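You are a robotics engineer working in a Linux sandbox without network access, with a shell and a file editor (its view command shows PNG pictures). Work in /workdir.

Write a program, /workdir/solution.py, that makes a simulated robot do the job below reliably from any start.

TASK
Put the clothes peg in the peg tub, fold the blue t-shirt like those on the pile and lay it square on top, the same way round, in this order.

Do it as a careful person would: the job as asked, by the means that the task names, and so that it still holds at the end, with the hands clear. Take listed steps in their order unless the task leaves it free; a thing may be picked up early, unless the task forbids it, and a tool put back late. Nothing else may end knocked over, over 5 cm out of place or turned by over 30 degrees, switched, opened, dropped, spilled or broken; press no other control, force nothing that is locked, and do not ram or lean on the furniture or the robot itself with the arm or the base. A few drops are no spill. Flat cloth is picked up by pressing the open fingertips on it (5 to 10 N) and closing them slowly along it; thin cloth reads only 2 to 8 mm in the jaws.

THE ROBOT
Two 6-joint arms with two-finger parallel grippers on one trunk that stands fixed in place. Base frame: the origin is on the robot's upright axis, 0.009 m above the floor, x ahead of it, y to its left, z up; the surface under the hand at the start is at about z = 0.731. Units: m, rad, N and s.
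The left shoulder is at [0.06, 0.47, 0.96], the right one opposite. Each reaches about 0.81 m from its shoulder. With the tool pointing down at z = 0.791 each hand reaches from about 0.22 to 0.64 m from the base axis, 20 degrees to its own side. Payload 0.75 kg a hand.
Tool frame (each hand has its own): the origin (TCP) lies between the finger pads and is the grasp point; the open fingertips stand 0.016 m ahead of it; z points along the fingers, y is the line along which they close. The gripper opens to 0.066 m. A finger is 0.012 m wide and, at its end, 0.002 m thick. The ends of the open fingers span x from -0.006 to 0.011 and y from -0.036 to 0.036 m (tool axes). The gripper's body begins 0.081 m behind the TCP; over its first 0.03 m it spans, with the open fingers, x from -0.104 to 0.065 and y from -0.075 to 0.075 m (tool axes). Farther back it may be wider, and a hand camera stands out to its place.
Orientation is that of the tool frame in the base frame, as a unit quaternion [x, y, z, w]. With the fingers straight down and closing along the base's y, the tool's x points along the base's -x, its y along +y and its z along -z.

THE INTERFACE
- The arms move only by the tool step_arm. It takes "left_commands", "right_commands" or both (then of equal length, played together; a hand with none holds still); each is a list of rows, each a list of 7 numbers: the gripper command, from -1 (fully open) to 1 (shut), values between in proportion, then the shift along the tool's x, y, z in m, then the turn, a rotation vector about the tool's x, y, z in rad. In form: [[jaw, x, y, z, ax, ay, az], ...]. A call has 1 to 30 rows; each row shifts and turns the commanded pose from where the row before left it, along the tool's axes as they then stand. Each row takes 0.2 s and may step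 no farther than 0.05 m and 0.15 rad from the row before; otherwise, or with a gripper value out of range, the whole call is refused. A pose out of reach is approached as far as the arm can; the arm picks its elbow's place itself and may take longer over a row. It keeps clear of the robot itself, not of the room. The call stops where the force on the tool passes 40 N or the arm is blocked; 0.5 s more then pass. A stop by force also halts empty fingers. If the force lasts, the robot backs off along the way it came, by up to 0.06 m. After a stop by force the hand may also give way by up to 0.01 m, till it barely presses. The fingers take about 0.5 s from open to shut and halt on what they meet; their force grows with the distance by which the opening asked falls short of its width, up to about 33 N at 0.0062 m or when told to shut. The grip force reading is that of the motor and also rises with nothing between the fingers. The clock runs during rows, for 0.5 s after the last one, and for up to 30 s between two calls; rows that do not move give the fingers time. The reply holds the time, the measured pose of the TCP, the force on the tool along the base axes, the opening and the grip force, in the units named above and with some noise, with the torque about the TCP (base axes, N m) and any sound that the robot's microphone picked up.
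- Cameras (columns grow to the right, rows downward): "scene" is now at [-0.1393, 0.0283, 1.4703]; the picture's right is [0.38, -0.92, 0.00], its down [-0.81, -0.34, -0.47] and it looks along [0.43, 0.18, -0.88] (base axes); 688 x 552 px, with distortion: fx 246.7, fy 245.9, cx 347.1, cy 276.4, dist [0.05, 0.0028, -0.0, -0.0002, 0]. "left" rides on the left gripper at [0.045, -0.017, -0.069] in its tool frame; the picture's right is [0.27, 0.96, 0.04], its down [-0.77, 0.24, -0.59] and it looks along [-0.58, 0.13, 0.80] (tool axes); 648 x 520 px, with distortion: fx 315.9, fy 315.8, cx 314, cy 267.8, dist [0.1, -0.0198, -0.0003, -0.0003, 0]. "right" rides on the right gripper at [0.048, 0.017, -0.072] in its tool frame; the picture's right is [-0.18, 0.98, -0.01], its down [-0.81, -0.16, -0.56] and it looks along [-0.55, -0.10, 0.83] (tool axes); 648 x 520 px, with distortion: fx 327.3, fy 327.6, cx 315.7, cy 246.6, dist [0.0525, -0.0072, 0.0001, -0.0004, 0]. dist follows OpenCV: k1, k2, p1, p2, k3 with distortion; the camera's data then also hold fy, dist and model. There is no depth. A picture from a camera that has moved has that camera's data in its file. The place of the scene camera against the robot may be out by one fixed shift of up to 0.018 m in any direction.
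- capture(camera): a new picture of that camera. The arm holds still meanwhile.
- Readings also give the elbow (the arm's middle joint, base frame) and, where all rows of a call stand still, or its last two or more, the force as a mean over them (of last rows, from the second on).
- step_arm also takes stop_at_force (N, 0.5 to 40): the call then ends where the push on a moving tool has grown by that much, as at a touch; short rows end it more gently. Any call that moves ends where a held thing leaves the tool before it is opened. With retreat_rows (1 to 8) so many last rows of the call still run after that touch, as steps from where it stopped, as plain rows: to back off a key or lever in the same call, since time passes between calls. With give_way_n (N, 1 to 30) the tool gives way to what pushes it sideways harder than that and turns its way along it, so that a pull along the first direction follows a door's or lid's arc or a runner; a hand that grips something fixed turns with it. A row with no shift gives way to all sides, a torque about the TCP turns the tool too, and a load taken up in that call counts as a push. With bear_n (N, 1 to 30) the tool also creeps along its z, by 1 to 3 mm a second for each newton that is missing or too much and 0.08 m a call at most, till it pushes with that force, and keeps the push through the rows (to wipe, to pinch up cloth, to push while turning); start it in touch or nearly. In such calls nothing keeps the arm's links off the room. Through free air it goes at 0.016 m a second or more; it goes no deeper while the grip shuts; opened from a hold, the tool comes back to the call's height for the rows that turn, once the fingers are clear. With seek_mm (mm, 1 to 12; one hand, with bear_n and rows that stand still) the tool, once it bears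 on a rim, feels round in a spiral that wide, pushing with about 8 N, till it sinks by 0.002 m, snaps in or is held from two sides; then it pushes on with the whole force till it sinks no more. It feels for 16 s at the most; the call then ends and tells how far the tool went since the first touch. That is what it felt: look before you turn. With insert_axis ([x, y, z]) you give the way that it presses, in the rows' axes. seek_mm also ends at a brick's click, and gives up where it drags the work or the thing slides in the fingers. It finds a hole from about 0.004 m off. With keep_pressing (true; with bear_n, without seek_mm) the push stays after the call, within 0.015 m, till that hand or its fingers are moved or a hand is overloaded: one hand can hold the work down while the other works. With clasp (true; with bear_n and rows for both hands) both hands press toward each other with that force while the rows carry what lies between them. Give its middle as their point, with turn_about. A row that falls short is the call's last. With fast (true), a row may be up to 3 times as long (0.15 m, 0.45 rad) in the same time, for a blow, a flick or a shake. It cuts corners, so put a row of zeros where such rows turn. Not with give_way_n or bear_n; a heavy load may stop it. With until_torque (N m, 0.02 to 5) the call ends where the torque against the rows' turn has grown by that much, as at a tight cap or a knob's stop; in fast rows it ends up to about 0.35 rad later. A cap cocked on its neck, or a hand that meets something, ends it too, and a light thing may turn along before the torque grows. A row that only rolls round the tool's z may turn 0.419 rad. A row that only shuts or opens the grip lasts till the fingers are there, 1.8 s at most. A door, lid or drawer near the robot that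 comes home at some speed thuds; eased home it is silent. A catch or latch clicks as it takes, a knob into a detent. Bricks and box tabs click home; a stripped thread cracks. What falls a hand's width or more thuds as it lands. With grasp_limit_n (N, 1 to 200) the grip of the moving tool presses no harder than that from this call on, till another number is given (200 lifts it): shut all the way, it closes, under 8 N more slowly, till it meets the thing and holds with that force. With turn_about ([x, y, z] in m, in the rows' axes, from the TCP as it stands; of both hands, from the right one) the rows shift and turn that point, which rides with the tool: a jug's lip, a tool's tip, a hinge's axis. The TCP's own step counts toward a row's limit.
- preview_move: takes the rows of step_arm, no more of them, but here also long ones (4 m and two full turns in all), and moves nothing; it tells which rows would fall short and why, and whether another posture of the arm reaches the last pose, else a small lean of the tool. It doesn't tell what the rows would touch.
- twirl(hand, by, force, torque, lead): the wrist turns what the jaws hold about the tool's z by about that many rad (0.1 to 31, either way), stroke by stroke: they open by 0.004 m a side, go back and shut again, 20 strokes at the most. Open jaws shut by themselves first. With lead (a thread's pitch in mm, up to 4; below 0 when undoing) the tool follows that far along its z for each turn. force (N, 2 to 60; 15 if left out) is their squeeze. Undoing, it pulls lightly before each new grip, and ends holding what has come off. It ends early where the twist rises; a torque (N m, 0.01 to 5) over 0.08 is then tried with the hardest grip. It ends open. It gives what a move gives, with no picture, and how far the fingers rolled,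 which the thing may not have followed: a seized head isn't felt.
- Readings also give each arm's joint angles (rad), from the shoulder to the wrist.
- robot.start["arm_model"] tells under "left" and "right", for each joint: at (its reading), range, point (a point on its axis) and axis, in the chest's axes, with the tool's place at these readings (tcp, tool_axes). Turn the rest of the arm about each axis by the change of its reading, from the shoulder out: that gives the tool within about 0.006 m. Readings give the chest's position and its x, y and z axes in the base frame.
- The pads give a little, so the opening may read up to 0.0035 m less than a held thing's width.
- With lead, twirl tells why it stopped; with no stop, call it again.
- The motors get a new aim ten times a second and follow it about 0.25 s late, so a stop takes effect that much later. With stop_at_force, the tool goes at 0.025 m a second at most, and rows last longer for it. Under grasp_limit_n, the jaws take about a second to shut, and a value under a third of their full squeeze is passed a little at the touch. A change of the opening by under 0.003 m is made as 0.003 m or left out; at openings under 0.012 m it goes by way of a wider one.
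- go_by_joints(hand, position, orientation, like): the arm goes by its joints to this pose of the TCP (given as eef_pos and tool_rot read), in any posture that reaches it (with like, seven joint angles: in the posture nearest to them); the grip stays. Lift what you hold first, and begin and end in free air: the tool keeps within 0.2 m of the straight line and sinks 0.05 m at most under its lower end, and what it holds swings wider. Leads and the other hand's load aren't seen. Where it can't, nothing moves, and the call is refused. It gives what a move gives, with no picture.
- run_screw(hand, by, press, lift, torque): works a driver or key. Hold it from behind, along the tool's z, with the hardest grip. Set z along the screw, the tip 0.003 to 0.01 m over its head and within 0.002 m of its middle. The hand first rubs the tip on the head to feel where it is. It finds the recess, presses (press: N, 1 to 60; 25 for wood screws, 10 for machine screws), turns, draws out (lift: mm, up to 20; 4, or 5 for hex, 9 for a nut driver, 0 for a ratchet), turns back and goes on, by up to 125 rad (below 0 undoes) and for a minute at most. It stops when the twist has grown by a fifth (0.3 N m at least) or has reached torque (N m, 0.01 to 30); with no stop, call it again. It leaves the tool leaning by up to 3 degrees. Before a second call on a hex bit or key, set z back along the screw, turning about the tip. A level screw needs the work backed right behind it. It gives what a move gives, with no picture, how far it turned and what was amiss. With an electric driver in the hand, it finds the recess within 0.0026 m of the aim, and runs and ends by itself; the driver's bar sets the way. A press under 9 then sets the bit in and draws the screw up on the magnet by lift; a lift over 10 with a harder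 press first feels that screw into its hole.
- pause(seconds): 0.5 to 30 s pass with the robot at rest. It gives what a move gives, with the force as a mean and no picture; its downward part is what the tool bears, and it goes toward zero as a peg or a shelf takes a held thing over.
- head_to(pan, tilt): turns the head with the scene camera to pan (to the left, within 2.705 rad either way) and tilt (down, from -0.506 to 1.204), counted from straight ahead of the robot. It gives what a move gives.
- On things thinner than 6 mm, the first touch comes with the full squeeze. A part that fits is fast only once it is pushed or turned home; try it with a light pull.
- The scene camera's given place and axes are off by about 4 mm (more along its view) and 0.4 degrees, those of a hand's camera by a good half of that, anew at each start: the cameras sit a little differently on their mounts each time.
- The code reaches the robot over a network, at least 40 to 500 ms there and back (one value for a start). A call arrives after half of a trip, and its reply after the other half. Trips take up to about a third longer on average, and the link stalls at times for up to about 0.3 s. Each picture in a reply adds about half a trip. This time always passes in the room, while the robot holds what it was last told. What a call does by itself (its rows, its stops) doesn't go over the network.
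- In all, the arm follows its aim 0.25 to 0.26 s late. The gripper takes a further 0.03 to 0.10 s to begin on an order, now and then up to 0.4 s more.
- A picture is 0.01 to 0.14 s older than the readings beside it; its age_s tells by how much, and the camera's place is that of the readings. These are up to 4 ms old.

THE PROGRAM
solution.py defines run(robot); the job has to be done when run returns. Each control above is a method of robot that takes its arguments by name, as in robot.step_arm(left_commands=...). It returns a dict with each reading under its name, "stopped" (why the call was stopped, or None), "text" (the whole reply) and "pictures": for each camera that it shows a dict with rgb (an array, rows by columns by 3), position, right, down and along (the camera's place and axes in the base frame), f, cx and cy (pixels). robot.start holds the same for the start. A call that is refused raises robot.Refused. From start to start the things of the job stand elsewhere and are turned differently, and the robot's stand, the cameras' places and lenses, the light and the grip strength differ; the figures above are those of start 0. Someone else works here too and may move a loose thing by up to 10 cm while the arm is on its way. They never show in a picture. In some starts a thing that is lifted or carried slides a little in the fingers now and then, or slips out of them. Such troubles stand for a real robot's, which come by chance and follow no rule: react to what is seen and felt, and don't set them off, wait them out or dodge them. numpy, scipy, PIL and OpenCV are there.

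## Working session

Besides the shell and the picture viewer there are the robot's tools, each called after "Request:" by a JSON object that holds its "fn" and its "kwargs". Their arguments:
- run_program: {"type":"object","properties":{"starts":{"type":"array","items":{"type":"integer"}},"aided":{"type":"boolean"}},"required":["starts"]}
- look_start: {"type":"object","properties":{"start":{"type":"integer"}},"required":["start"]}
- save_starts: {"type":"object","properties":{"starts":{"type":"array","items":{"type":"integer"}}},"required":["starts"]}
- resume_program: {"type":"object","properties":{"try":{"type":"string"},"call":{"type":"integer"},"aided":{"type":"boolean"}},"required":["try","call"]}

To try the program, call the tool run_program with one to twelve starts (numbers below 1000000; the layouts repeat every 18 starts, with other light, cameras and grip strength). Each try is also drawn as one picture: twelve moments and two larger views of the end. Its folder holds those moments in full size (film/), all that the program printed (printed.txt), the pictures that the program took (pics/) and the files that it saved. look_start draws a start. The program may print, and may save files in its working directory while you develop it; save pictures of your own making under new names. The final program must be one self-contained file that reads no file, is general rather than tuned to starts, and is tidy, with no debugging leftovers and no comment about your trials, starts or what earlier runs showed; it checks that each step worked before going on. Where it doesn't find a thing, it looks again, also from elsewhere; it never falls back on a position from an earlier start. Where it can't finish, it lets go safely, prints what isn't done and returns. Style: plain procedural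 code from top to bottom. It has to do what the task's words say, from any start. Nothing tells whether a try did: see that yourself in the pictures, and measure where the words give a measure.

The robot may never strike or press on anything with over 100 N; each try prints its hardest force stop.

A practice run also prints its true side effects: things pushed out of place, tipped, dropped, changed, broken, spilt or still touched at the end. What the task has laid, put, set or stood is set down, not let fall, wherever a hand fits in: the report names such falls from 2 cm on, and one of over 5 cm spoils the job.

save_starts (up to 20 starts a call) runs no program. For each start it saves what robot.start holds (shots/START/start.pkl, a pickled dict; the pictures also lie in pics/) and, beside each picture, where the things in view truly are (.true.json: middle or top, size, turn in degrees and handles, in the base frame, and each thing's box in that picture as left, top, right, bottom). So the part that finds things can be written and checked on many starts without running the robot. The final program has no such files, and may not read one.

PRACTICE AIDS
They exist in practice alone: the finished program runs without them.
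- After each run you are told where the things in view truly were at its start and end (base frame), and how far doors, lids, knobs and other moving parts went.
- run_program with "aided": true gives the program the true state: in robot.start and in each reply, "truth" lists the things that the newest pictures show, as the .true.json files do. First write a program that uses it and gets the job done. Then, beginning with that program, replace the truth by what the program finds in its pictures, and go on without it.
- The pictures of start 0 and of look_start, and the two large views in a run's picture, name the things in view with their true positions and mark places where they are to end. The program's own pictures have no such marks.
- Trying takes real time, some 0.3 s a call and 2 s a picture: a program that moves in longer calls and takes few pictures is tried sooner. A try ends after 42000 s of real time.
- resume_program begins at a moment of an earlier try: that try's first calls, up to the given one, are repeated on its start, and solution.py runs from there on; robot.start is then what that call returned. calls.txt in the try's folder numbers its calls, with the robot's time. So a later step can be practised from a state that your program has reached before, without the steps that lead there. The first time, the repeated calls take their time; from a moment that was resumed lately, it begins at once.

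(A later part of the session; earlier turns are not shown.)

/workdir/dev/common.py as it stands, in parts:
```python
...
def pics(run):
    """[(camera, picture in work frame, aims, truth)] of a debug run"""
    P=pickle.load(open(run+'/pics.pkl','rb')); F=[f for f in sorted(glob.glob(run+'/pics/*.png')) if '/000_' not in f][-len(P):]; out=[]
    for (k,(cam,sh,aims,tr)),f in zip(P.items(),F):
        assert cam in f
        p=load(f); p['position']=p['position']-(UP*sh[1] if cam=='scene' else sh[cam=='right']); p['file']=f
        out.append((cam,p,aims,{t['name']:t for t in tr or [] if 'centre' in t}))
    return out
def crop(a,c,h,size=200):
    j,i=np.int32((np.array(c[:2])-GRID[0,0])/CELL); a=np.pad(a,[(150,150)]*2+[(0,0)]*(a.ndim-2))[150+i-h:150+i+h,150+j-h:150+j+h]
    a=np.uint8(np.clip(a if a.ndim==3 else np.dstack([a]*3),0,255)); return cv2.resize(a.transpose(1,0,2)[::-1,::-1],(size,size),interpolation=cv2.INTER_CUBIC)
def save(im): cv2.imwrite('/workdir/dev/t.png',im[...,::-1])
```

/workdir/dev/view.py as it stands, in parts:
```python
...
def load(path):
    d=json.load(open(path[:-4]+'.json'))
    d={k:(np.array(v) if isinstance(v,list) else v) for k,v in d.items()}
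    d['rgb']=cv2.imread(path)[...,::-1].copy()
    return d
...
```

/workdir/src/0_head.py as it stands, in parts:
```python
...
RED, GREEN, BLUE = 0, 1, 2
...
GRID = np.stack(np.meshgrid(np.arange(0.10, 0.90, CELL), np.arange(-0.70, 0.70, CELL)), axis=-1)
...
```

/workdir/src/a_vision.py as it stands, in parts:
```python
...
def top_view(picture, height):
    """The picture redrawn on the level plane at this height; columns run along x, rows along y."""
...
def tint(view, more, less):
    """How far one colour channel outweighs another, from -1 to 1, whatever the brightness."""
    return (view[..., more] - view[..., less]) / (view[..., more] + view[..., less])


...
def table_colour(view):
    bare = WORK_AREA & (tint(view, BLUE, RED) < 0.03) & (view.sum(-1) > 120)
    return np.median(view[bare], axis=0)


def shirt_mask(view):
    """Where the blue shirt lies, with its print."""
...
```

View /workdir/dev/t.png

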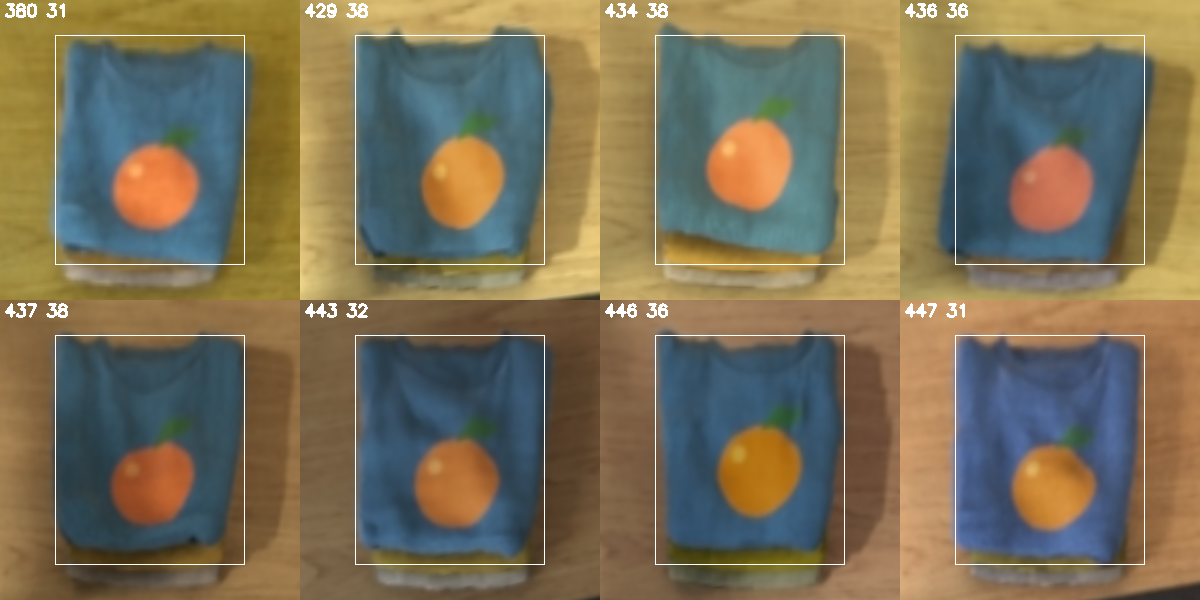

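```bash
cd /workdir && cat src/0_head.py src/a_vision.py
```

```text
"""Puts the clothes peg in its tub, folds the blue t-shirt and lays it on the pile."""

import contextlib
import re

import cv2
import numpy as np
from scipy import ndimage, optimize
from scipy.spatial.transform import Rotation

RED, GREEN, BLUE = 0, 1, 2
UP = np.array([0.0, 0.0, 1.0])

CELL = 0.002
GRID = np.stack(np.meshgrid(np.arange(0.10, 0.90, CELL), np.arange(-0.70, 0.70, CELL)), axis=-1)
WORK_AREA = (GRID[..., 0] > 0.22) & (GRID[..., 0] < 0.80) & (np.abs(GRID[..., 1]) < 0.54)

# Left halves of the things' outlines, as (along, across) in metres.
TUB_OUTLINE = np.array([[-0.0545, 0], [-0.0545, 0.04], [-0.049, 0.0455], [0.049, 0.0455], [0.0545, 0.04], [0.0545, 0]])
PILE_OUTLINE = np.array([[-0.109, 0], [-0.105, 0.07], [-0.095, 0.084], [0.088, 0.09], [0.1, 0.065], [0.11, 0.05],
                         [0.097, 0.028], [0.093, 0]])
SHIRT_OUTLINE = np.array([[0, 0], [0, 0.166], [0.265, 0.166], [0.25, 0.203], [0.34, 0.26], [0.405, 0.15],
                          [0.44, 0.072], [0.455, 0.057], [0.435, 0]])
HALVED_OUTLINE = np.array([[0.211, 0], [0.211, 0.16], [0.25, 0.166], [0.265, 0.2], [0.31, 0.21], [0.36, 0.166],
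                           [0.41, 0.164], [0.41, 0.135], *SHIRT_OUTLINE[-3:]])
# The dark lines on the pile's top shirt: round its sides and fold, and round its collar.
PILE_CREASES = (((0.08, 0.089), (-0.097, 0.086), (-0.11, 0.075), (-0.116, 0), (-0.111, -0.07), (-0.095, -0.087),
                 (0.08, -0.092)),
                ((0.094, 0.058), (0.062, 0.04), (0.05, 0.022), (0.046, 0.002), (0.05, -0.018), (0.062, -0.033),
                 (0.094, -0.052), (0.085, -0.022), (0.083, 0.002), (0.085, 0.028), (0.094, 0.058)))
PILE_SIZE = np.array([0.229, 0.189])
TUB_HEIGHT, PILE_HEIGHT, PACKET_HEIGHT, CLOTH = 0.04, 0.041, 0.058, 0.003
ROUGH_TABLE_HEIGHT = 0.74

UPPER_ARM, FOREARM, HAND, FINGERTIP = 0.3058, 0.3, 0.2157, 0.016
MOST_STRETCH, MOST_SHOULDER_PITCH = 0.591, 1.378
JOINT_FRICTION = np.array([0.004, 0.010, 0.010])
FINGERS_DOWN = Rotation.from_quat([0, 1, 0, 0])
WIDE, EMPTY = 0.066, 0.0008
HEAD_POSE = {"pan": 0.0, "tilt": 0.95}

PEG_GRIP_HEIGHT, PEG_REACH = 0.005, 0.66
SHARED_SPOT = np.array([0.4, 0.0])

PILE_WORK_SPOT = {"middle": np.array([0.385, -0.13]), "heading": 3, "play": 0.015}
WORK_REACH, STAND_CLEARANCE = 0.78, 0.183
PUSH_HEIGHT, PUSH_LEAN, PUSH_REACH, LONGEST_PUSH = 0.008, 17, 0.665, 0.12
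PUSH_CURVE, PUSH_DRIFT, PILE_SIDE_NORMAL = 100, 0.035, 88

HALF_FOLD, HALF_FOLD_GRIP = 0.205, 0.14
ROOM_BESIDE_PILE = ((0.09, 0.13), (-0.07, 0.143))
# The held fold's way down: how far left of its last place, and how high.
HALF_FOLD_PATH = ((0.225, 0.29), (0.225, 0.235), (0.19, 0.19), (0.14, 0.175), (0.08, 0.13), (0.03, 0.07), (0, 0.02))
SIDE_FOLD_GRIPS = ((0.388, 0.093), (0.231, 0.093))
SIDE_FOLD_FORCE, SEVERAL_LAYERS, TAUT_LAG = 13, 0.004, 0.013
PINCH_LEANS, CARRY_LEANS = (-5, 28), (0, 26)
# The held fold's way over the pile: along it, to its left and above it, then in degrees the fold's turn, its slope
# and the tilt of the hands.
SIDE_FOLD_PATH = ((0.001, 0.072, 0.37, 5, 0, 0),
                  (0.001, 0.06, 0.315, 5, 0, 0),
                  (0.005, -0.033, 0.222, 7, 4, 0),
                  (0.008, -0.115, 0.173, 10, 11, 0),
                  (0.001, -0.041, 0.141, 7, 8, 0),
                  (-0.007, 0.025, 0.078, 4, 4, 8),
                  (-0.007, 0.064, 0.026, 3, 0, 24))
COLLAR_EDGE, COLLAR_PLAY = 0.109, 0.012
PAT_SPOTS, PAT_HEIGHT = ((-0.085, -0.045), (-0.085, 0.05)), 0.055


def direction(heading):
    return np.array([np.cos(np.radians(heading)), np.sin(np.radians(heading))])


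def heading_of(vector):
    return np.degrees(np.arctan2(vector[1], vector[0]))


def turned(points, heading):
    cos, sin = direction(heading)
    return np.asarray(points) @ np.array([[cos, sin], [-sin, cos]])


def mirrored(half_outline):
    return np.vstack([half_outline, half_outline[::-1] * [1, -1]])


# ---------------------------------------------------------------- seeing

def top_view(picture, height):
    """The picture redrawn on the level plane at this height; columns run along x, rows along y."""
    rays = np.dstack([GRID, np.full(GRID.shape[:2], height)]) - picture["position"]
    depth = np.maximum(rays @ picture["along"], 1e-3)
    x, y = rays @ picture["right"] / depth, rays @ picture["down"] / depth
    radius2 = np.minimum(x * x + y * y, 3.5)
    gain = 1 + picture["dist"][0] * radius2 + picture["dist"][1] * radius2 ** 2
    columns = np.float32(x * gain * picture["f"] + picture["cx"])
    rows = np.float32(y * gain * picture["fy"] + picture["cy"])
    rgb = cv2.GaussianBlur(np.float32(picture["rgb"]), (0, 0), 0.5)
    return cv2.remap(rgb, columns, rows, cv2.INTER_LINEAR) + 1


def tint(view, more, less):
    """How far one colour channel outweighs another, from -1 to 1, whatever the brightness."""
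    return (view[..., more] - view[..., less]) / (view[..., more] + view[..., less])


def sample(image, points):
    """Values of a top view's map at points in metres."""
    cells = (np.asarray(points) - GRID[0, 0]) / CELL
    return ndimage.map_coordinates(np.float32(image), [cells[..., 1], cells[..., 0]], order=1, mode="nearest")


def within(point, radius):
    return np.linalg.norm(GRID - point[:2], axis=-1) < radius


def largest(mask):
    labels, count = ndimage.label(mask)
    return labels == 1 + np.argmax(np.bincount(labels.ravel())[1:]) if count else mask


def best_match(shapes):
    return max(shapes, key=lambda shape: shape["match"])


def table_colour(view):
    bare = WORK_AREA & (tint(view, BLUE, RED) < 0.03) & (view.sum(-1) > 120)
    return np.median(view[bare], axis=0)


def shirt_mask(view):
    """Where the blue shirt lies, with its print."""
    blueness = tint(view, BLUE, RED)
    core = largest(ndimage.binary_opening((blueness > 0.12) & (view[..., BLUE] > 45), iterations=2))
    if core.sum() * CELL ** 2 < 0.008:
        return None
    half_covered = tint(np.median(view[core], axis=0) + table_colour(view), BLUE, RED)
    mask = ndimage.binary_dilation(core, iterations=3) & (blueness > half_covered)
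    return ndimage.binary_fill_holes(mask)


def find_print(view, area):
    """The middle of the shirt's round orange print, from its border with the blue."""
    blueness = tint(view, BLUE, RED)
    reddish = (tint(view, RED, GREEN) > 0.1) | (view[..., RED] > 245)
    orange = (blueness < -0.2) & reddish & (view[..., RED] > 50) & area
    orange = largest(ndimage.binary_opening(orange, iterations=2))
    rim = orange & ~ndimage.binary_erosion(orange) & ndimage.binary_dilation(blueness > 0.12, iterations=5)
    points = GRID[rim]
    if len(points) < 45:
        return None
    fit = optimize.least_squares(lambda c: np.linalg.norm(points - c[:2], axis=1) - c[2],
                                 [*points.mean(0), 0.04], loss="cauchy", f_scale=0.0015)
    return fit.x[:2] if 0.03 < fit.x[2] < 0.05 and np.median(np.abs(fit.fun)) < 0.002 else None


def on_shirt(shirt, points):
    """Table places of points given from the hem's middle: toward the collar, and to the left of that."""
    return shirt["hem"] + turned(np.asarray(points) * shirt["scale"], shirt["heading"])


def find_shirt(picture, half_outline):
    """Fits the outline of the flat or the halved t-shirt to the blue area."""
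    mask = shirt_mask(top_view(picture, CLOTH))
    if mask is None:
        return None
    outside = (ndimage.distance_transform_edt(~mask) - ndimage.distance_transform_edt(mask)) * CELL
    corners = mirrored(half_outline)
    outline = np.vstack([np.linspace(a, b, int(np.linalg.norm(b - a) / 0.01) + 1, endpoint=False)
                         for a, b in zip(corners, corners[1:])])

    def as_shirt(values):
        return {"hem": values[:2], "heading": values[2], "scale": values[3], "mask": mask, "outside": outside}

    def gaps(values):
        return np.append(sample(outside, on_shirt(as_shirt(values), outline)), 0.1 * (values[3] - 1))

    middle, units, fits = GRID[mask].mean(0), np.array([1, 1, 300, 3]), []
    along = (corners[:, 0].min() + corners[:, 0].max()) / 2 - 0.005
    for headings in np.arange(-44, 316, 4).reshape(6, -1):
        values = min((np.array([*(middle - along * direction(heading)), heading, 1]) for heading in headings),
                     key=lambda guess: np.abs(gaps(guess)).sum())
        for tolerance in (0.01, 0.003):
            fit = optimize.least_squares(lambda change: gaps(values + (change - 1) * units), np.ones(4),
                                         loss="cauchy", f_scale=tolerance, diff_step=5e-4, x_scale=0.01, max_nfev=30)
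            values = values + (fit.x - 1) * units
        fits.append({**as_shirt(values), "match": np.mean(np.abs(fit.fun) < 0.006)})
    return best_match(fits)


def find_peg(view, area, sharpness=0.6):
    """A thin red thing of a peg's length: its middle and the heading of its long side."""
    unseen = ndimage.binary_dilation(view.max(-1) <= 1)
    redness = np.where(unseen, 1, np.maximum(tint(view, RED, GREEN), -0.05) * (view[..., RED] > 40))
    redness = cv2.morphologyEx(redness, cv2.MORPH_TOPHAT, cv2.getStructuringElement(cv2.MORPH_ELLIPSE, (19, 19)))
    redness[unseen] = 0
    found = []
    for _ in range(5):
        peak = np.argmax(cv2.blur(redness, (3, 3)) * area)
        level, around = redness.flat[peak], within(GRID.reshape(-1, 2)[peak], 0.09)
        if level < 0.15:
            break
        labels, _ = ndimage.label(ndimage.binary_closing((redness > sharpness * level) & around, iterations=3))
        blob = labels == labels.flat[peak]
        area = area & ~ndimage.binary_dilation(blob, iterations=3)
        if blob.sum() < 100:
            continue
        heading = (heading_of(np.linalg.eigh(np.cov(GRID[blob].T))[1][:, 1]) + 90) % 180 - 90
        low, high = np.percentile(turned(GRID[blob], -heading), [0.5, 99.5], axis=0)
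        length, width = high - low
        if 0.05 < length < 0.1 and 0.01 < width < 0.5 * length:
            found.append((level - 10 * abs(length - 0.072), heading, turned((low + high) / 2, heading)))
    if not found:
        return None
    _, heading, middle = max(found, key=lambda entry: entry[0])
    return {"middle": middle, "heading": heading}


def draw_template(outline, foot_shift, wall_level):
    """How a thing shows in a top view at the height of its top, with the walls that face the camera."""
    half = int((np.linalg.norm(outline, axis=1).max() + np.linalg.norm(foot_shift) + 0.015) / CELL)
    top, foot = (np.int32(np.round(4 * (points / CELL + half) + 1.5)) for points in (outline, outline + foot_shift))
    fine = np.zeros((8 * half + 4, 8 * half + 4), np.float32)
    cv2.fillConvexPoly(fine, cv2.convexHull(np.vstack([top, foot])), wall_level)
    cv2.fillPoly(fine, [top], 1.0)
    template = cv2.resize(fine, None, fx=0.25, fy=0.25, interpolation=cv2.INTER_AREA)
    weight = cv2.dilate(np.float32(template > 0), cv2.getStructuringElement(cv2.MORPH_ELLIPSE, (15, 15)))
    return cv2.GaussianBlur(template, (0, 0), 1), weight


def find_shape(score, area, half_outline, headings, lens, wall_height=0.0, wall_level=0.0):
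    """Where an outline best explains a score map; lens is the camera's place, its z counted from the thing's top."""
    outline = mirrored(half_outline)
    length, width = np.ptp(outline, axis=0)
    inner, outer = (cv2.blur(score, (int(side / CELL),) * 2) for side in (0.8 * width, 1.7 * length))
    blobs = (inner - outer) * area
    padded = cv2.copyMakeBorder(score, 150, 150, 150, 150, cv2.BORDER_REPLICATE)

    def match(near, heading, scale, reach):
        foot_shift = (lens[:2] - near) * wall_height / (lens[2] + wall_height)
        template, weight = draw_template(turned(outline * scale, heading), foot_shift, wall_level)
        column, row = np.int32(np.round((near - GRID[0, 0]) / CELL)) + 150
        span = len(template) // 2 + reach
        window = padded[row - span:row + span + 1, column - span:column + span + 1]
        result = cv2.matchTemplate(window, template, cv2.TM_CCOEFF_NORMED, mask=weight)
        _, quality, _, cell = cv2.minMaxLoc(np.where(np.abs(result) <= 1, result, 0))
        middle = GRID[0, 0] + CELL * (np.array([column, row]) - 150 + cell - reach)
        return {"match": quality, "middle": middle, "heading": heading, "scale": scale}

    shapes = []
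    for _ in range(3):
        near = GRID.reshape(-1, 2)[np.argmax(blobs)]
        blobs = blobs * ~within(near, width)
        shapes += [match(near, heading, (1, 1), 15) for heading in headings]
    shape = best_match(shapes)
    for step in (3, 1):
        shape = best_match(match(shape["middle"], shape["heading"] + step * k, shape["scale"], 3) for k in range(-3, 4))
        shape = best_match(match(shape["middle"], shape["heading"], (along, across), 3)
                           for along in (0.96, 1, 1.04) for across in (0.96, 1, 1.04))
    return shape


def find_tub(picture, area=WORK_AREA, wall_height=TUB_HEIGHT):
    view = top_view(picture, TUB_HEIGHT)
    blueness = tint(view, BLUE, RED)
    paleness = np.clip(blueness - tint(table_colour(view), BLUE, RED), -0.03, 0.35)
    dark = view.sum(-1) < 0.33 * table_colour(view).sum()
    paleness[dark | ndimage.binary_dilation(blueness > 0.15, iterations=4)] = 0
    red = ndimage.binary_dilation(tint(view, RED, GREEN) > tint(table_colour(view), RED, GREEN) + 0.08, iterations=4)
    paleness[red] = ndimage.grey_closing(paleness, size=19)[red]
    lens = picture["position"] - UP * TUB_HEIGHT
    tub = find_shape(paleness, area, TUB_OUTLINE, range(-90, 90, 10), lens, wall_height, 0.55)
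    return tub if tub["match"] > 0.72 else None


def find_pile_creases(view):
    """The pile by the dark lines of its top shirt's collar and edges, whatever its colour."""
    shade = cv2.GaussianBlur(np.log(view[..., [RED, GREEN]]).mean(-1), (0, 0), 1)
    creases = np.minimum(cv2.morphologyEx(shade, cv2.MORPH_BLACKHAT, np.ones((7, 7))), 0.08)
    creases[ndimage.binary_dilation(tint(view, BLUE, RED) > 0.12, iterations=4)] = 0
    creases, piles = cv2.GaussianBlur(creases, (0, 0), 1), []
    for heading in range(-60, 61, 2):
        drawing = np.zeros((151, 151), np.float32)
        lines = [np.int32(np.round(turned(line, heading) / CELL)) + 75 for line in PILE_CREASES]
        weight = cv2.dilate(cv2.fillConvexPoly(drawing.copy(), cv2.convexHull(np.vstack(lines)), 1), np.ones((7, 7)))
        drawing = cv2.GaussianBlur(cv2.polylines(drawing, lines, False, 1), (0, 0), 1.7)
        result = np.pad(cv2.matchTemplate(creases, drawing, cv2.TM_CCOEFF_NORMED, mask=weight), 75)
        _, quality, _, (column, row) = cv2.minMaxLoc(np.where(WORK_AREA & (np.abs(result) <= 1), result, 0))
        piles.append({"match": quality, "middle": GRID[row, column], "heading": heading})
    pile = best_match(piles)
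    return pile if pile["match"] > 0.46 else None


def find_pile(picture):
    """The pile's top shirt, heading away to its collar: by its yellow, or by its creases on a table of like colour."""
    view = top_view(picture, PILE_HEIGHT - 0.006)
    contrast = np.log(view / table_colour(view))
    yellowness = np.clip(contrast[..., GREEN] - contrast[..., BLUE], 0, 1.3) * (tint(view, GREEN, BLUE) > 0.05)
    pile = find_shape(yellowness, WORK_AREA, PILE_OUTLINE, range(-180, 180, 6), picture["position"])
    if pile["match"] < 0.78 or abs(pile["heading"]) > 60:
        return find_pile_creases(view)
    return pile if pile["match"] > 0.92 else find_pile_creases(view) or pile


def find_packet(picture):
    """Where the folded blue shirt lies on top of the pile."""
    mask = shirt_mask(top_view(picture, PACKET_HEIGHT))
    if mask is None:
        return None
    return cv2.fillConvexPoly(np.uint8(mask), cv2.convexHull(cv2.findNonZero(np.uint8(mask))), 1) > 0


def find_covered_pile(picture, pile, packet):
    """Where the pile lies now, from how the folded shirt on it has moved since both were seen."""
    moved = find_packet(picture)
    if moved is None:
        return None
    before, now = GRID[packet].mean(0), GRID[moved].mean(0)
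    turn = max(range(-40, 41), key=lambda angle: sample(moved, now + turned(GRID[packet] - before, angle)).sum())
    return {"middle": now + turned(pile["middle"] - before, turn), "heading": pile["heading"] + turn}
```

```bash
cd /workdir && cat src/d_fold.py; cat dev/hd.py dev/fe.py dev/common.py
```

```text
# ---------------------------------------------------------------- the pile

def pile_arc(pile, goal):
    """The turn and the leftward length of the gentle arc on which the pile, going sideways, ends most like the goal."""
    way = goal["middle"] - pile["middle"]
    turns = np.linspace(-1, 1, 41) * PUSH_CURVE * np.linalg.norm(way)
    misses = way @ direction(pile["heading"] + turns / 2) - PUSH_DRIFT * np.linalg.norm(way)
    turn = turns[np.argmin(np.hypot(misses / goal["play"], (pile["heading"] + turns - goal["heading"]) / 7))]
    return turn, way @ direction(pile["heading"] + turn / 2 + 90)


def along_arc(pile, turn, length):
    return {"middle": pile["middle"] + length * direction(pile["heading"] + turn / 2 + 90),
            "heading": pile["heading"] + turn}


def on_pile(pile, points):
    """Table places of points given from the pile's middle: toward the collar, and to the left of that."""
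    return pile["middle"] + turned(points, pile["heading"])


def push_path(pile, turn, length, gap):
    """Poses of two fingers against the pile's side, this far from its middle, while it goes along an arc."""
    side = np.sign(length)
    contact = (0.01 * np.radians(turn) / length, -side * gap)
    places = [along_arc(pile, share * turn, share * length) for share in np.linspace(0, 1, 10)]
    return np.array([pose(on_pile(place, contact), PUSH_HEIGHT, place["heading"] + side * PILE_SIDE_NORMAL, PUSH_LEAN)
                     for place in places])


def push(arm, path, over_table):
    """Comes down beside the pile and follows the path as far as the hand reaches; gives its last pose on it."""
    forward = np.array([*direction(path[0, 3]), 0, 0, 0, 0])
    path = path - [0, 0, 0, arm["twist"], 0, 0]
    begin = path[0] - 0.036 * forward
    move([arm], [raised(begin, 0.16), raised(begin, 0.02)], opening=WIDE)
    if over_table:
        press([arm], 5)
        arm["floor"] = np.clip(fingertips(arm)[2] - 0.002, -0.008, 0.008)
        path[:, 4:] += (arm["aim"] - begin)[4:]
        rise([arm], 0.03)
    path = raised(path, arm["floor"])
    reach = max(PUSH_REACH, np.linalg.norm(from_shoulder(arm, path[0])) + 0.025)
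    way_in = [path[0] - 0.036 * forward, path[0] - 0.02 * forward]
    for way in (way_in, [aim for aim in path if np.linalg.norm(from_shoulder(arm, aim)) < reach]):
        trim(arm)
        if not move([arm], way, step=0.015, stop_at_force=25):
            arm["floor"] += 0.003
            break
    show("push", [arm], "floor", mm(path[0, 2] - PUSH_HEIGHT), "turn %.0f" % (arm["aim"][3] - path[0, 3]))  #DBG
    peek(DBG["arms"]); capture(arm)  #DBG
    end = arm["aim"]
    move([arm], [raised(end - 0.03 * forward, height) for height in (0.006, 0.14)])
    park([arm])
    return end


def slide_pile(arms, finder, goal):
    """Slides the pile sideways to the goal in short pushes, looking after each; gives where it then lies."""
    left, right = arms
    pile, gap = seek(arms, "pile", finder), 0.096
    clear_of_edge = pile["middle"][1] + 0.04
    for _ in range(10):
        turn, length = pile_arc(pile, goal)
        piles(pile)  #DBG
        if goal["leeway"][0] < -length < goal["leeway"][1]:
            return pile
        pushes = np.ceil(abs(length) / LONGEST_PUSH)
        path = push_path(pile, turn / pushes, length / pushes, gap)
        beyond_right = length < 0 and not reachable(right, path[0] + [0, 0.02, 0, 0, 0, 0])
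        arm = left if beyond_right and np.linalg.norm(from_shoulder(left, path[0])) < PUSH_REACH + 0.008 else right
        end = push(arm, path, length < 0 or pile["middle"][1] > clear_of_edge)
        before, pile = pile, seek(arms, "pile", finder)
        if np.linalg.norm(pile["middle"] - before["middle"]) > 0.03:
            # The pile's side lines up with the fingers, which shows how far the hand is turned from its reading.
            twist = pile["heading"] + np.sign(length) * PILE_SIDE_NORMAL - end[3]
            arm["twist"] += 0.8 * (np.clip(twist, -12, 12) - arm["twist"])
            gap += 0.7 * (np.clip((pile["middle"] - end[:2]) @ direction(end[3] + twist), 0.075, 0.12) - gap)
    raise RuntimeError("the pile could not be slid to its place")


def home_spot(right, pile):
    """The pile's own place, a little farther out if a shirt on it would touch the robot's stand there."""
    nearest = on_pile(pile, [(-0.125, 0.085), (-0.125, -0.085)])[:, 0].min() + right["shift"][0]
    middle = pile["middle"] + [np.clip(STAND_CLEARANCE - nearest, 0, 0.02), 0]
    return {"middle": middle, "heading": pile["heading"], "play": 0.007, "leeway": (-0.025, 0.015)}


def work_spot(left, pile):
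    """The nearest place for the pile in which the left hand reaches beyond its right edge."""
    spot = along_arc(pile, *pile_arc(pile, PILE_WORK_SPOT))
    while np.linalg.norm(from_shoulder(left, on_pile(spot, (0.06, -0.12)))) > WORK_REACH and spot["middle"][1] < 0:
        spot = along_arc(spot, 0, 0.005)
    return {**PILE_WORK_SPOT, **spot, "leeway": (-0.015, 0.1)}


# ---------------------------------------------------------------- the shirt

def pinch(arms, aims, opening, force, thickness):
    """Presses the open fingertips on the cloth and closes them, again where they get less than this thickness."""
    move(arms, [[raised(aim, height) for aim in aims] for height in (0.09, 0.03)], opening=opening)
    hands = arms
    for enough in (thickness, thickness, EMPTY, EMPTY):
        press(hands, force)
        set_jaws(hands, 0)
        show("close", hands)  #DBG
        peek(arms)  #DBG
        for arm in hands:
            if reading(arm, "gripper_width") <= enough:
                # Opening under the same press spreads the gathered cloth out again.
                set_jaws([arm], opening)
            arm["push"] = 0
        move(hands, [raised(arm["aim"], 0.022) for arm in hands], step=0.01)
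        show("raise", hands)  #DBG
        hands = [arm for arm in hands if not holds(arm)]
        if not hands:
            return
        force += 1.5
        set_jaws(hands, opening)
    raise RuntimeError("the cloth could not be pinched up")


def carry(arms, path, step=0.035):
    """Takes the held cloth along a path; tells whether both hands still have it."""
    move(arms, path, step=step)
    show("carry", arms)  #DBG
    return all(holds(arm) for arm in arms)


def hands_on_line(middle, half, height, heading, leans=(0, 0)):
    """Poses of the left and the right hand at the ends of a line, closing across it."""
    ends = (middle + side * half * direction(heading) for side in (1, -1))
    return np.array([pose(end, height, heading, lean) for end, lean in zip(ends, leans)])


def let_go(arms, spread):
    set_jaws(arms, 0.03)
    apart = spread * direction(arms[0]["aim"][3])
    move(arms, [arm["aim"] + [*(arm["sign"] * apart), 0.08, 0, 0, 0] for arm in arms], step=0.025)
    park(arms)


def fold_in_half(arms, shirt, edge):
    """Lifts the shirt by its middle, turns it a quarter round and lays it down with the collar half on top."""
    middle, heading, half = on_shirt(shirt, (HALF_FOLD, 0)), shirt["heading"] - 90, HALF_FOLD_GRIP
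    move(arms, hands_on_line(middle, half + 0.03, 0.18, heading))
    pinch(arms, hands_on_line(middle, half, 0, heading), 0.045, 9, EMPTY)
    half += 0.002
    way_up = [hands_on_line(middle, half, 0.29, heading), hands_on_line(edge + [0, 0.1], half, 0.3, 20)]
    way_down = [hands_on_line(edge + [0, back], half, height, 0) for back, height in HALF_FOLD_PATH]
    if not (carry(arms, way_up + way_down[:1]) and carry(arms, way_down[1:], 0.025)):
        return False
    let_go(arms, 0)
    return True


def over_pile(pile, half, along, across, height, turn, slope, tilt):
    level, climb = half * direction(slope)
    heading = pile["heading"] + turn
    poses = hands_on_line(on_pile(pile, (along, across)), level, PILE_HEIGHT + height, heading, CARRY_LEANS)
    poses[:, 4:] += tilt * direction(heading - 90)
    return [raised(poses[0], -climb), raised(poses[1], climb)]


def carry_over_pile(arms, pile, line, path):
    """Takes the held fold line along a path, keeping it taut; tells whether both hands still have it."""
    for place in path:
        half = line["half"] + line["stretch"]
        if not carry(arms, over_pile(pile, half, *place), 0.025):
            return False
        # A taut fold line holds the soft arms back a little.
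        lag = 2 * half - np.linalg.norm(fingertips(arms[0]) - fingertips(arms[1]))
        log("lag", mm(line["stretch"]), mm(lag))  #DBG
        line["stretch"] = np.clip(line["stretch"] + 0.35 * (TAUT_LAG - lag), -0.005, 0.022)
    return True


def collar_shortfall(picture, pile):
    """How far the collar edge of the shirt, which the hands still hold, falls short of the pile's."""
    mask = shirt_mask(top_view(picture, PACKET_HEIGHT))
    lines = np.stack(np.meshgrid(np.arange(-0.04, 0.04, CELL), np.linspace(-0.07, 0.03, 11)), axis=-1)
    covered = 0 if mask is None else sample(mask, on_pile(pile, lines + [COLLAR_EDGE, 0])).mean()
    return 0.04 - 0.08 * covered if covered else 0


def fold_sides_onto_pile(arms, shirt, pile):
    """Hangs the halved shirt from a side's fold line and lays it to and fro on the pile, so both sides end below."""
    at_shoulder, at_fold = on_shirt(shirt, SIDE_FOLD_GRIPS)
    middle, heading = (at_shoulder + at_fold) / 2, heading_of(at_shoulder - at_fold)
    half = np.linalg.norm(at_shoulder - at_fold) / 2
    move(arms, hands_on_line(middle, half + 0.05, 0.18, heading, PINCH_LEANS))
    pinch(arms, hands_on_line(middle, half, 0, heading, PINCH_LEANS), 0.06, SIDE_FOLD_FORCE, SEVERAL_LAYERS)
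    way_up = [hands_on_line(middle, half, 0.06, heading, PINCH_LEANS),
              hands_on_line(middle + [0.04, -0.01], half, 0.26, heading, CARRY_LEANS),
              hands_on_line(middle + [0.07, -0.04], half, 0.41, 65, CARRY_LEANS)]
    line = {"half": half, "stretch": 0.006}
    if not (carry(arms, way_up) and carry_over_pile(arms, pile, line, SIDE_FOLD_PATH)):
        return False
    shortfall = collar_shortfall(look(arms), pile)
    log("shortfall", mm(shortfall))  #DBG
    if abs(shortfall) > COLLAR_PLAY:
        back_up, down_again = SIDE_FOLD_PATH[-2::-1], np.add(SIDE_FOLD_PATH, [0.8 * shortfall, 0, 0, 0, 0, 0])
        if not carry_over_pile(arms, pile, line, [*back_up, *down_again]):
            return False
    let_go(arms, 0.02)
    return True


def make_fold(arms, outline, heading, fold, target):
    """Makes a fold in the shirt, which has to lie with this outline and about this heading; again if it slips."""
    def finder(picture):
        shirt = find_shirt(picture, outline)
        return shirt if shirt and shirt["match"] > 0.3 and abs(shirt["heading"] - heading) < 40 else None

    for _ in range(3):
        shirt = seek(arms, "smoothly lying t-shirt", finder)
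        log("shirt" if heading > 100 else "halved", on_shirt(shirt, (0.435, 0)), *(round(shirt[k], 2) for k in ("heading", "scale", "match")), target, [a["shift"] for a in arms])  #DBG
        if fold(arms, shirt, target):
            return
        log("    ! slipped")  #DBG
        set_down(arms)
    raise RuntimeError("the t-shirt kept slipping out of the fingers")


def pat_down(arm, pile):
    """Flattens the thick near fold of the laid shirt with the open fingertips."""
    for spot in on_pile(pile, PAT_SPOTS):
        aim = pose(spot, PAT_HEIGHT, pile["heading"])
        move([arm], raised(aim, 0.08), opening=0.045)
        descend(arm, aim)
        show("pat", [arm])  #DBG
        rise([arm], 0.08)
    park([arm])


def packet_misfit(packet, pile):
    """By how much the folded shirt's worst edge misses the pile's."""
    edges = np.percentile(turned(GRID[packet] - pile["middle"], -pile["heading"]), [0.3, 99.7], axis=0)
    log("edges", mm(edges))  #DBG
    return np.abs(np.abs(edges) - PILE_SIZE / 2).max()


def fold_shirt_onto_pile(arms):
    """Only the right hand reaches the pile's place, so the pile is slid between the hands for the last fold."""
    pile = seek(arms, "pile", find_pile)
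    spot, home = work_spot(arms[0], pile), home_spot(arms[1], pile)
    edge = np.array([0.4, on_pile(spot, ROOM_BESIDE_PILE)[:, 1].max()])
    make_fold(arms, SHIRT_OUTLINE, 180, fold_in_half, edge)
    try:
        pile = slide_pile(arms, find_pile, spot)
        mark(arms, "half", (home, pile))  #DBG
        make_fold(arms, HALVED_OUTLINE, 90, fold_sides_onto_pile, pile)
    except RuntimeError:
        set_down(arms)
        slide_pile(arms, find_pile, home)
        raise
    verdict(arms, 'loose')  #DBG
    pat_down(arms[1], pile)
    verdict(arms, 'laid')  #DBG
    mark(arms, "laid", (home, pile))  #DBG
    packet = seek(arms, "folded t-shirt", find_packet)
    side_views(arms, pile)  #DBG
    slide_pile(arms, lambda picture: find_covered_pile(picture, pile, packet), home)
    verdict(arms, 'end')  #DBG
    if packet_misfit(packet, pile) > 0.025:
        raise RuntimeError("the folded t-shirt does not lie square on the pile")


def run(robot):
    arms = [new_arm(robot, "left"), new_arm(robot, "right")]
    to_do = ["putting the peg in the tub", "folding the t-shirt neatly onto the pile"]
    try:
        robot.head_to(**HEAD_POSE)
        park(arms)
        for arm in arms[::-1]:
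            calibrate(arm, arms)
            park([arm])
        put_peg_in_tub(arms)
        to_do.pop(0)
        mark(arms, "peg", None)  #DBG
        fold_shirt_onto_pile(arms)
    except (RuntimeError, robot.Refused) as trouble:
        print(f"Not done: {' and '.join(to_do)} ({trouble}).")
        log("FAILED", trouble)  #DBG
        with contextlib.suppress(RuntimeError, robot.Refused):
            set_down(arms)
"""hd.py RUNPREFIX.. : packet while still held"""
exec(open('/workdir/dev/common.py').read())
S=int(os.environ.get('S',260)); ims=[]
for run in sorted(sum([glob.glob('/workdir/runs/'+a+'*') for a in sys.argv[1:]],[])):
    if not os.path.exists(run+'/laid.pkl'): continue
    P=pics(run); K=list(pickle.load(open(run+'/pics.pkl','rb'))); b,_,(home,pile)=pickle.load(open(run+'/laid.pkl','rb'))
    p=[p for k,p in zip(K,P) if p[0]=='scene' and k<b and p[2][0][2]<.1][-1]
    v=top_view(p[1],.058); R=.2
    g=np.linspace(R,-R,S); pts=pile['middle']+turned(np.stack(np.meshgrid(g,g,indexing='ij'),-1),pile['heading'])
    im=np.uint8(np.clip(np.dstack([sample(v[...,c],pts) for c in range(3)]),0,255)); f=lambda x:int((R-x)/2/R*S)
    cv2.rectangle(im,(f(.0945),f(.1145)),(f(-.0945),f(-.1145)),(255,255,255),1); cv2.putText(im,run.split('start')[-1],(4,16),0,.55,(255,255,255),2); ims.append(im)
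C=int(os.environ.get('C',6)); ims+=[0*ims[0]]*(-len(ims)%C); save(np.vstack([np.hstack(ims[i:i+C]) for i in range(0,len(ims),C)]))
exec(open('/workdir/dev/common.py').read())
import ast
R=[]
for run in sorted(sum([glob.glob('/workdir/runs/'+a+'*') for a in sys.argv[1:]],[])):
    if not os.path.exists(run+'/laid.pkl'): continue
    P=pics(run); K=list(pickle.load(open(run+'/pics.pkl','rb'))); b,_,(home,pile)=pickle.load(open(run+'/laid.pkl','rb'))
    p=[p for k,p in zip(K,P) if p[0]=='scene' and k<b and p[2][0][2]<.1][-1]
    m=shirt_mask(top_view(p[1],.058))
    lines=np.stack(np.meshgrid(np.arange(.06,.17,.001),np.arange(-.07,.031,.01)),-1)
    e=.06+.001*np.median(sample(m,on_pile(pile,lines)).sum(1)) if 0 else .06+.001*sample(m,pile['middle']+turned(lines,pile['heading'])).sum(1).mean()
    c=np.array(ast.literal_eval(re.search(r'TRUE laid (\[\[.*?\]\])',open(run+'/log.txt').read())[1])); s=np.sort(c[:,0])
    neck=ast.literal_eval(re.search(r'TRUE laid.*neck (\[.*?\])',open(run+'/log.txt').read())[1])
    R.append((e*1000,neck[0],s[:2].mean(),s[2:].mean(),s[0],(s[0]+neck[0])/2,*pile['middle']*1000,pile['heading'])); print(run[-12:],np.int32(np.round(R[-1])))
R=np.array(R); print(R.mean(0).round(),R.std(0).round(),np.corrcoef(R.T)[0].round(2)); k=np.polyfit(R[:,0],R[:,5],1); print(k,(np.polyval(k,R[:,0])-R[:,5]).std())
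import sys,glob,pickle,json,os
sys.path.insert(0,'/workdir/dev')
from view import load
exec(open('/workdir/src/0_head.py').read()+open('/workdir/src/a_vision.py').read())
def pics(run):
    """[(camera, picture in work frame, aims, truth)] of a debug run"""
    P=pickle.load(open(run+'/pics.pkl','rb')); F=[f for f in sorted(glob.glob(run+'/pics/*.png')) if '/000_' not in f][-len(P):]; out=[]
    for (k,(cam,sh,aims,tr)),f in zip(P.items(),F):
        assert cam in f
        p=load(f); p['position']=p['position']-(UP*sh[1] if cam=='scene' else sh[cam=='right']); p['file']=f
        out.append((cam,p,aims,{t['name']:t for t in tr or [] if 'centre' in t}))
    return out
def crop(a,c,h,size=200):
    j,i=np.int32((np.array(c[:2])-GRID[0,0])/CELL); a=np.pad(a,[(150,150)]*2+[(0,0)]*(a.ndim-2))[150+i-h:150+i+h,150+j-h:150+j+h]
    a=np.uint8(np.clip(a if a.ndim==3 else np.dstack([a]*3),0,255)); return cv2.resize(a.transpose(1,0,2)[::-1,::-1],(size,size),interpolation=cv2.INTER_CUBIC)
def save(im): cv2.imwrite('/workdir/dev/t.png',im[...,::-1])
```

```bash
cd /workdir && ls runs | tail -12 && cat > dev/mk.py <<'EOF'
exec(open('/workdir/dev/common.py').read())
run=glob.glob('/workdir/runs/041*434')[0]
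P=pics(run); K=list(pickle.load(open(run+'/pics.pkl','rb'))); b,_,(home,pile)=pickle.load(open(run+'/laid.pkl','rb'))
H=[p for k,p in zip(K,P) if p[0]=='scene' and k<b and p[2][0][2]<.1]
S=[p for p in P if p[0]=='scene']
ims=[]
for p in H[-2:]+[S[-1]]:
    v=top_view(p[1],.058); bl=tint(v,BLUE,RED); m=shirt_mask(v)
    c=GRID[m].mean(0)
    print(p[1]['file'][-20:],np.percentile(bl[m],[5,25,50,75,95]).round(2),table_colour(v),np.median(v[m],axis=0))
    ims.append(np.vstack([crop(v,c,100,330),crop((bl+.3)*400,c,100,330),crop(m*255.,c,100,330)]))
save(np.hstack(ims))
EOF
python3 dev/mk.py; grep -n "shortfall\|TRUE" runs/041*434/log.txt; cat dev/tp.py
```

```text
040_start443
040_start446
040_start447
040_start455
041_start380
041_start429
041_start434
041_start436
041_start437
041_start443
041_start446
041_start447
4/pics/173_scene.png [0.01 0.15 0.17 0.19 0.21] [194.3235  163.91124  97.42385] [ 74.62819 103.18462 103.14454]
4/pics/184_scene.png [0.05 0.12 0.15 0.17 0.19] [182.9183   154.43236   93.566574] [72.5392   98.773224 96.6255  ]
4/pics/286_scene.png [0. 0. 0. 0. 0.] [nan nan nan] [[[1. 1. 1.]
  [1. 1. 1.]
  [1. 1. 1.]
  ...
  [1. 1. 1.]
  [1. 1. 1.]
  [1. 1. 1.]]

 [[1. 1. 1.]
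  [1. 1. 1.]
  [1. 1. 1.]
  ...
  [1. 1. 1.]
  [1. 1. 1.]
  [1. 1. 1.]]

 [[1. 1. 1.]
  [1. 1. 1.]
  [1. 1. 1.]
  ...
  [1. 1. 1.]
  [1. 1. 1.]
  [1. 1. 1.]]

 ...

 [[1. 1. 1.]
  [1. 1. 1.]
  [1. 1. 1.]
  ...
  [1. 1. 1.]
  [1. 1. 1.]
  [1. 1. 1.]]

 [[1. 1. 1.]
  [1. 1. 1.]
  [1. 1. 1.]
  ...
  [1. 1. 1.]
  [1. 1. 1.]
  [1. 1. 1.]]

 [[1. 1. 1.]
  [1. 1. 1.]
  [1. 1. 1.]
  ...
  [1. 1. 1.]
  [1. 1. 1.]
  [1. 1. 1.]]]
72:shortfall 23
112:TRUE loose [[-100, -79], [122, -86], [125, 88], [-85, 81]] neck [121, -8] own [[96, 16], [61, 9], [31, 13], [49, -40]] top 45
115:TRUE laid [[-102, -82], [119, -88], [122, 90], [-84, 87]] neck [120, -10] own [[94, 15], [60, 9], [31, 13], [47, -41]] top 38
130:TRUE end [[120, -88], [122, 91], [-85, 87], [-101, -82]] neck [121, -10] own [[95, 16], [61, 9], [32, 13], [48, -41]] top 38
exec(open('/workdir/dev/common.py').read())
from multiprocessing import Pool
import time; cv2.setNumThreads(1)
if len(sys.argv)>1: exec(open(sys.argv[1]).read())
def one(a):
    n,p,T=a; y=T['folded yellow t-shirt']; t=time.process_time(); r=find_pile(p); t=time.process_time()-t
    v=top_view(p,.035); c=np.median(np.log(v/table_colour(v))[within(np.array(y['centre']),.05)],0)
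    return n,c,None if r is None else [*(1000*(r['middle']-y['centre'][:2])),r['heading']-y['yaw']-90,r['match'],t]
R=Pool(8).map(one,pickle.load(open(os.environ.get('SET','/tmp/scenes.pkl'),'rb'))); E=[e for n,c,e in R if e]
for n,c,e in R:
    if e is None or e[3]<float(os.environ.get('Q',.88)) or abs(e[2])>4 or np.hypot(*e[:2])>(8 if "SET" in os.environ and "real" not in n else 30): print(n,c.round(2),e and np.round(e,2))
C=np.array([c for n,c,e in R]); print(len(E),np.mean(E,0).round(2),np.std(E,0).round(2),'contrast',C.mean(0).round(2),C.std(0).round(2),C.min(0).round(2),C.max(0).round(2)); np.save('/tmp/C.npy',C)
numpy/_core/fromnumeric.py:3860: RuntimeWarning: Mean of empty slice.
  return _methods._mean(a, axis=axis, dtype=dtype,
numpy/_core/_methods.py:136: RuntimeWarning: invalid value encountered in divide
  ret = um.true_divide(
Traceback (most recent call last):
  File "/workdir/dev/mk.py", line 11, in <module>
    ims.append(np.vstack([crop(v,c,100,330),crop((bl+.3)*400,c,100,330),crop(m*255.,c,100,330)]))
                          ~~~~^^^^^^^^^^^^^
  File "<string>", line 14, in crop
TypeError: only integer scalar arrays can be converted to a scalar index
```

View /workdir/dev/t.png

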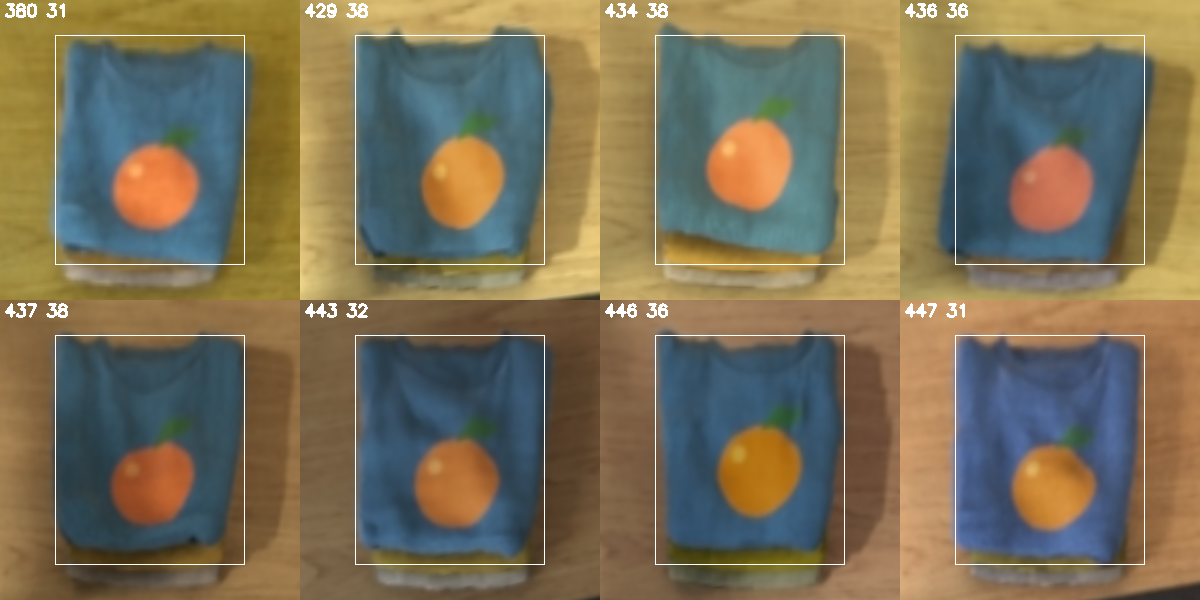

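```bash
cd /workdir && sed -i 's/for p in H\[-2:\]+\[S\[-1\]\]:/for p in H[-2:]+[S[-2]]:/' dev/mk.py && python3 dev/mk.py 2>&1 | tail -5 | cut -c1-200; ls runs/041*434/pics | tail -5; python3 - <<'EOF'
import pickle
P=pickle.load(open('/workdir/runs/041_start434/pics.pkl','rb'))
for k in list(P)[-4:]: print(k,P[k][:2])
EOF
```

```text
4/pics/173_scene.png [0.01 0.15 0.17 0.19 0.21] [194.3235  163.91124  97.42385] [ 74.62819 103.18462 103.14454]
4/pics/184_scene.png [0.05 0.12 0.15 0.17 0.19] [182.9183   154.43236   93.566574] [72.5392   98.773224 96.6255  ]
4/pics/284_scene.png [-0.49  0.02  0.14  0.17  0.2 ] [196.6996  165.87392  99.36147] [ 93.39999 129.16768 119.87837]
283_scene.png
284_scene.json
284_scene.png
286_scene.json
286_scene.png
253 ('scene', [array([2.19188702e-04, 5.70967207e-03, 7.36209541e-01]), array([3.58545938e-04, 4.17638262e-03, 7.36461506e-01])])
254 ('scene', [array([2.19188702e-04, 5.70967207e-03, 7.36209541e-01]), array([3.58545938e-04, 4.17638262e-03, 7.36461506e-01])])
255 ('scene', [array([2.19188702e-04, 5.70967207e-03, 7.36209541e-01]), array([3.58545938e-04, 4.17638262e-03, 7.36461506e-01])])
257 ('scene', [array([2.19188702e-04, 5.70967207e-03, 7.36209541e-01]), array([3.58545938e-04, 4.17638262e-03, 7.36461506e-01])])
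```

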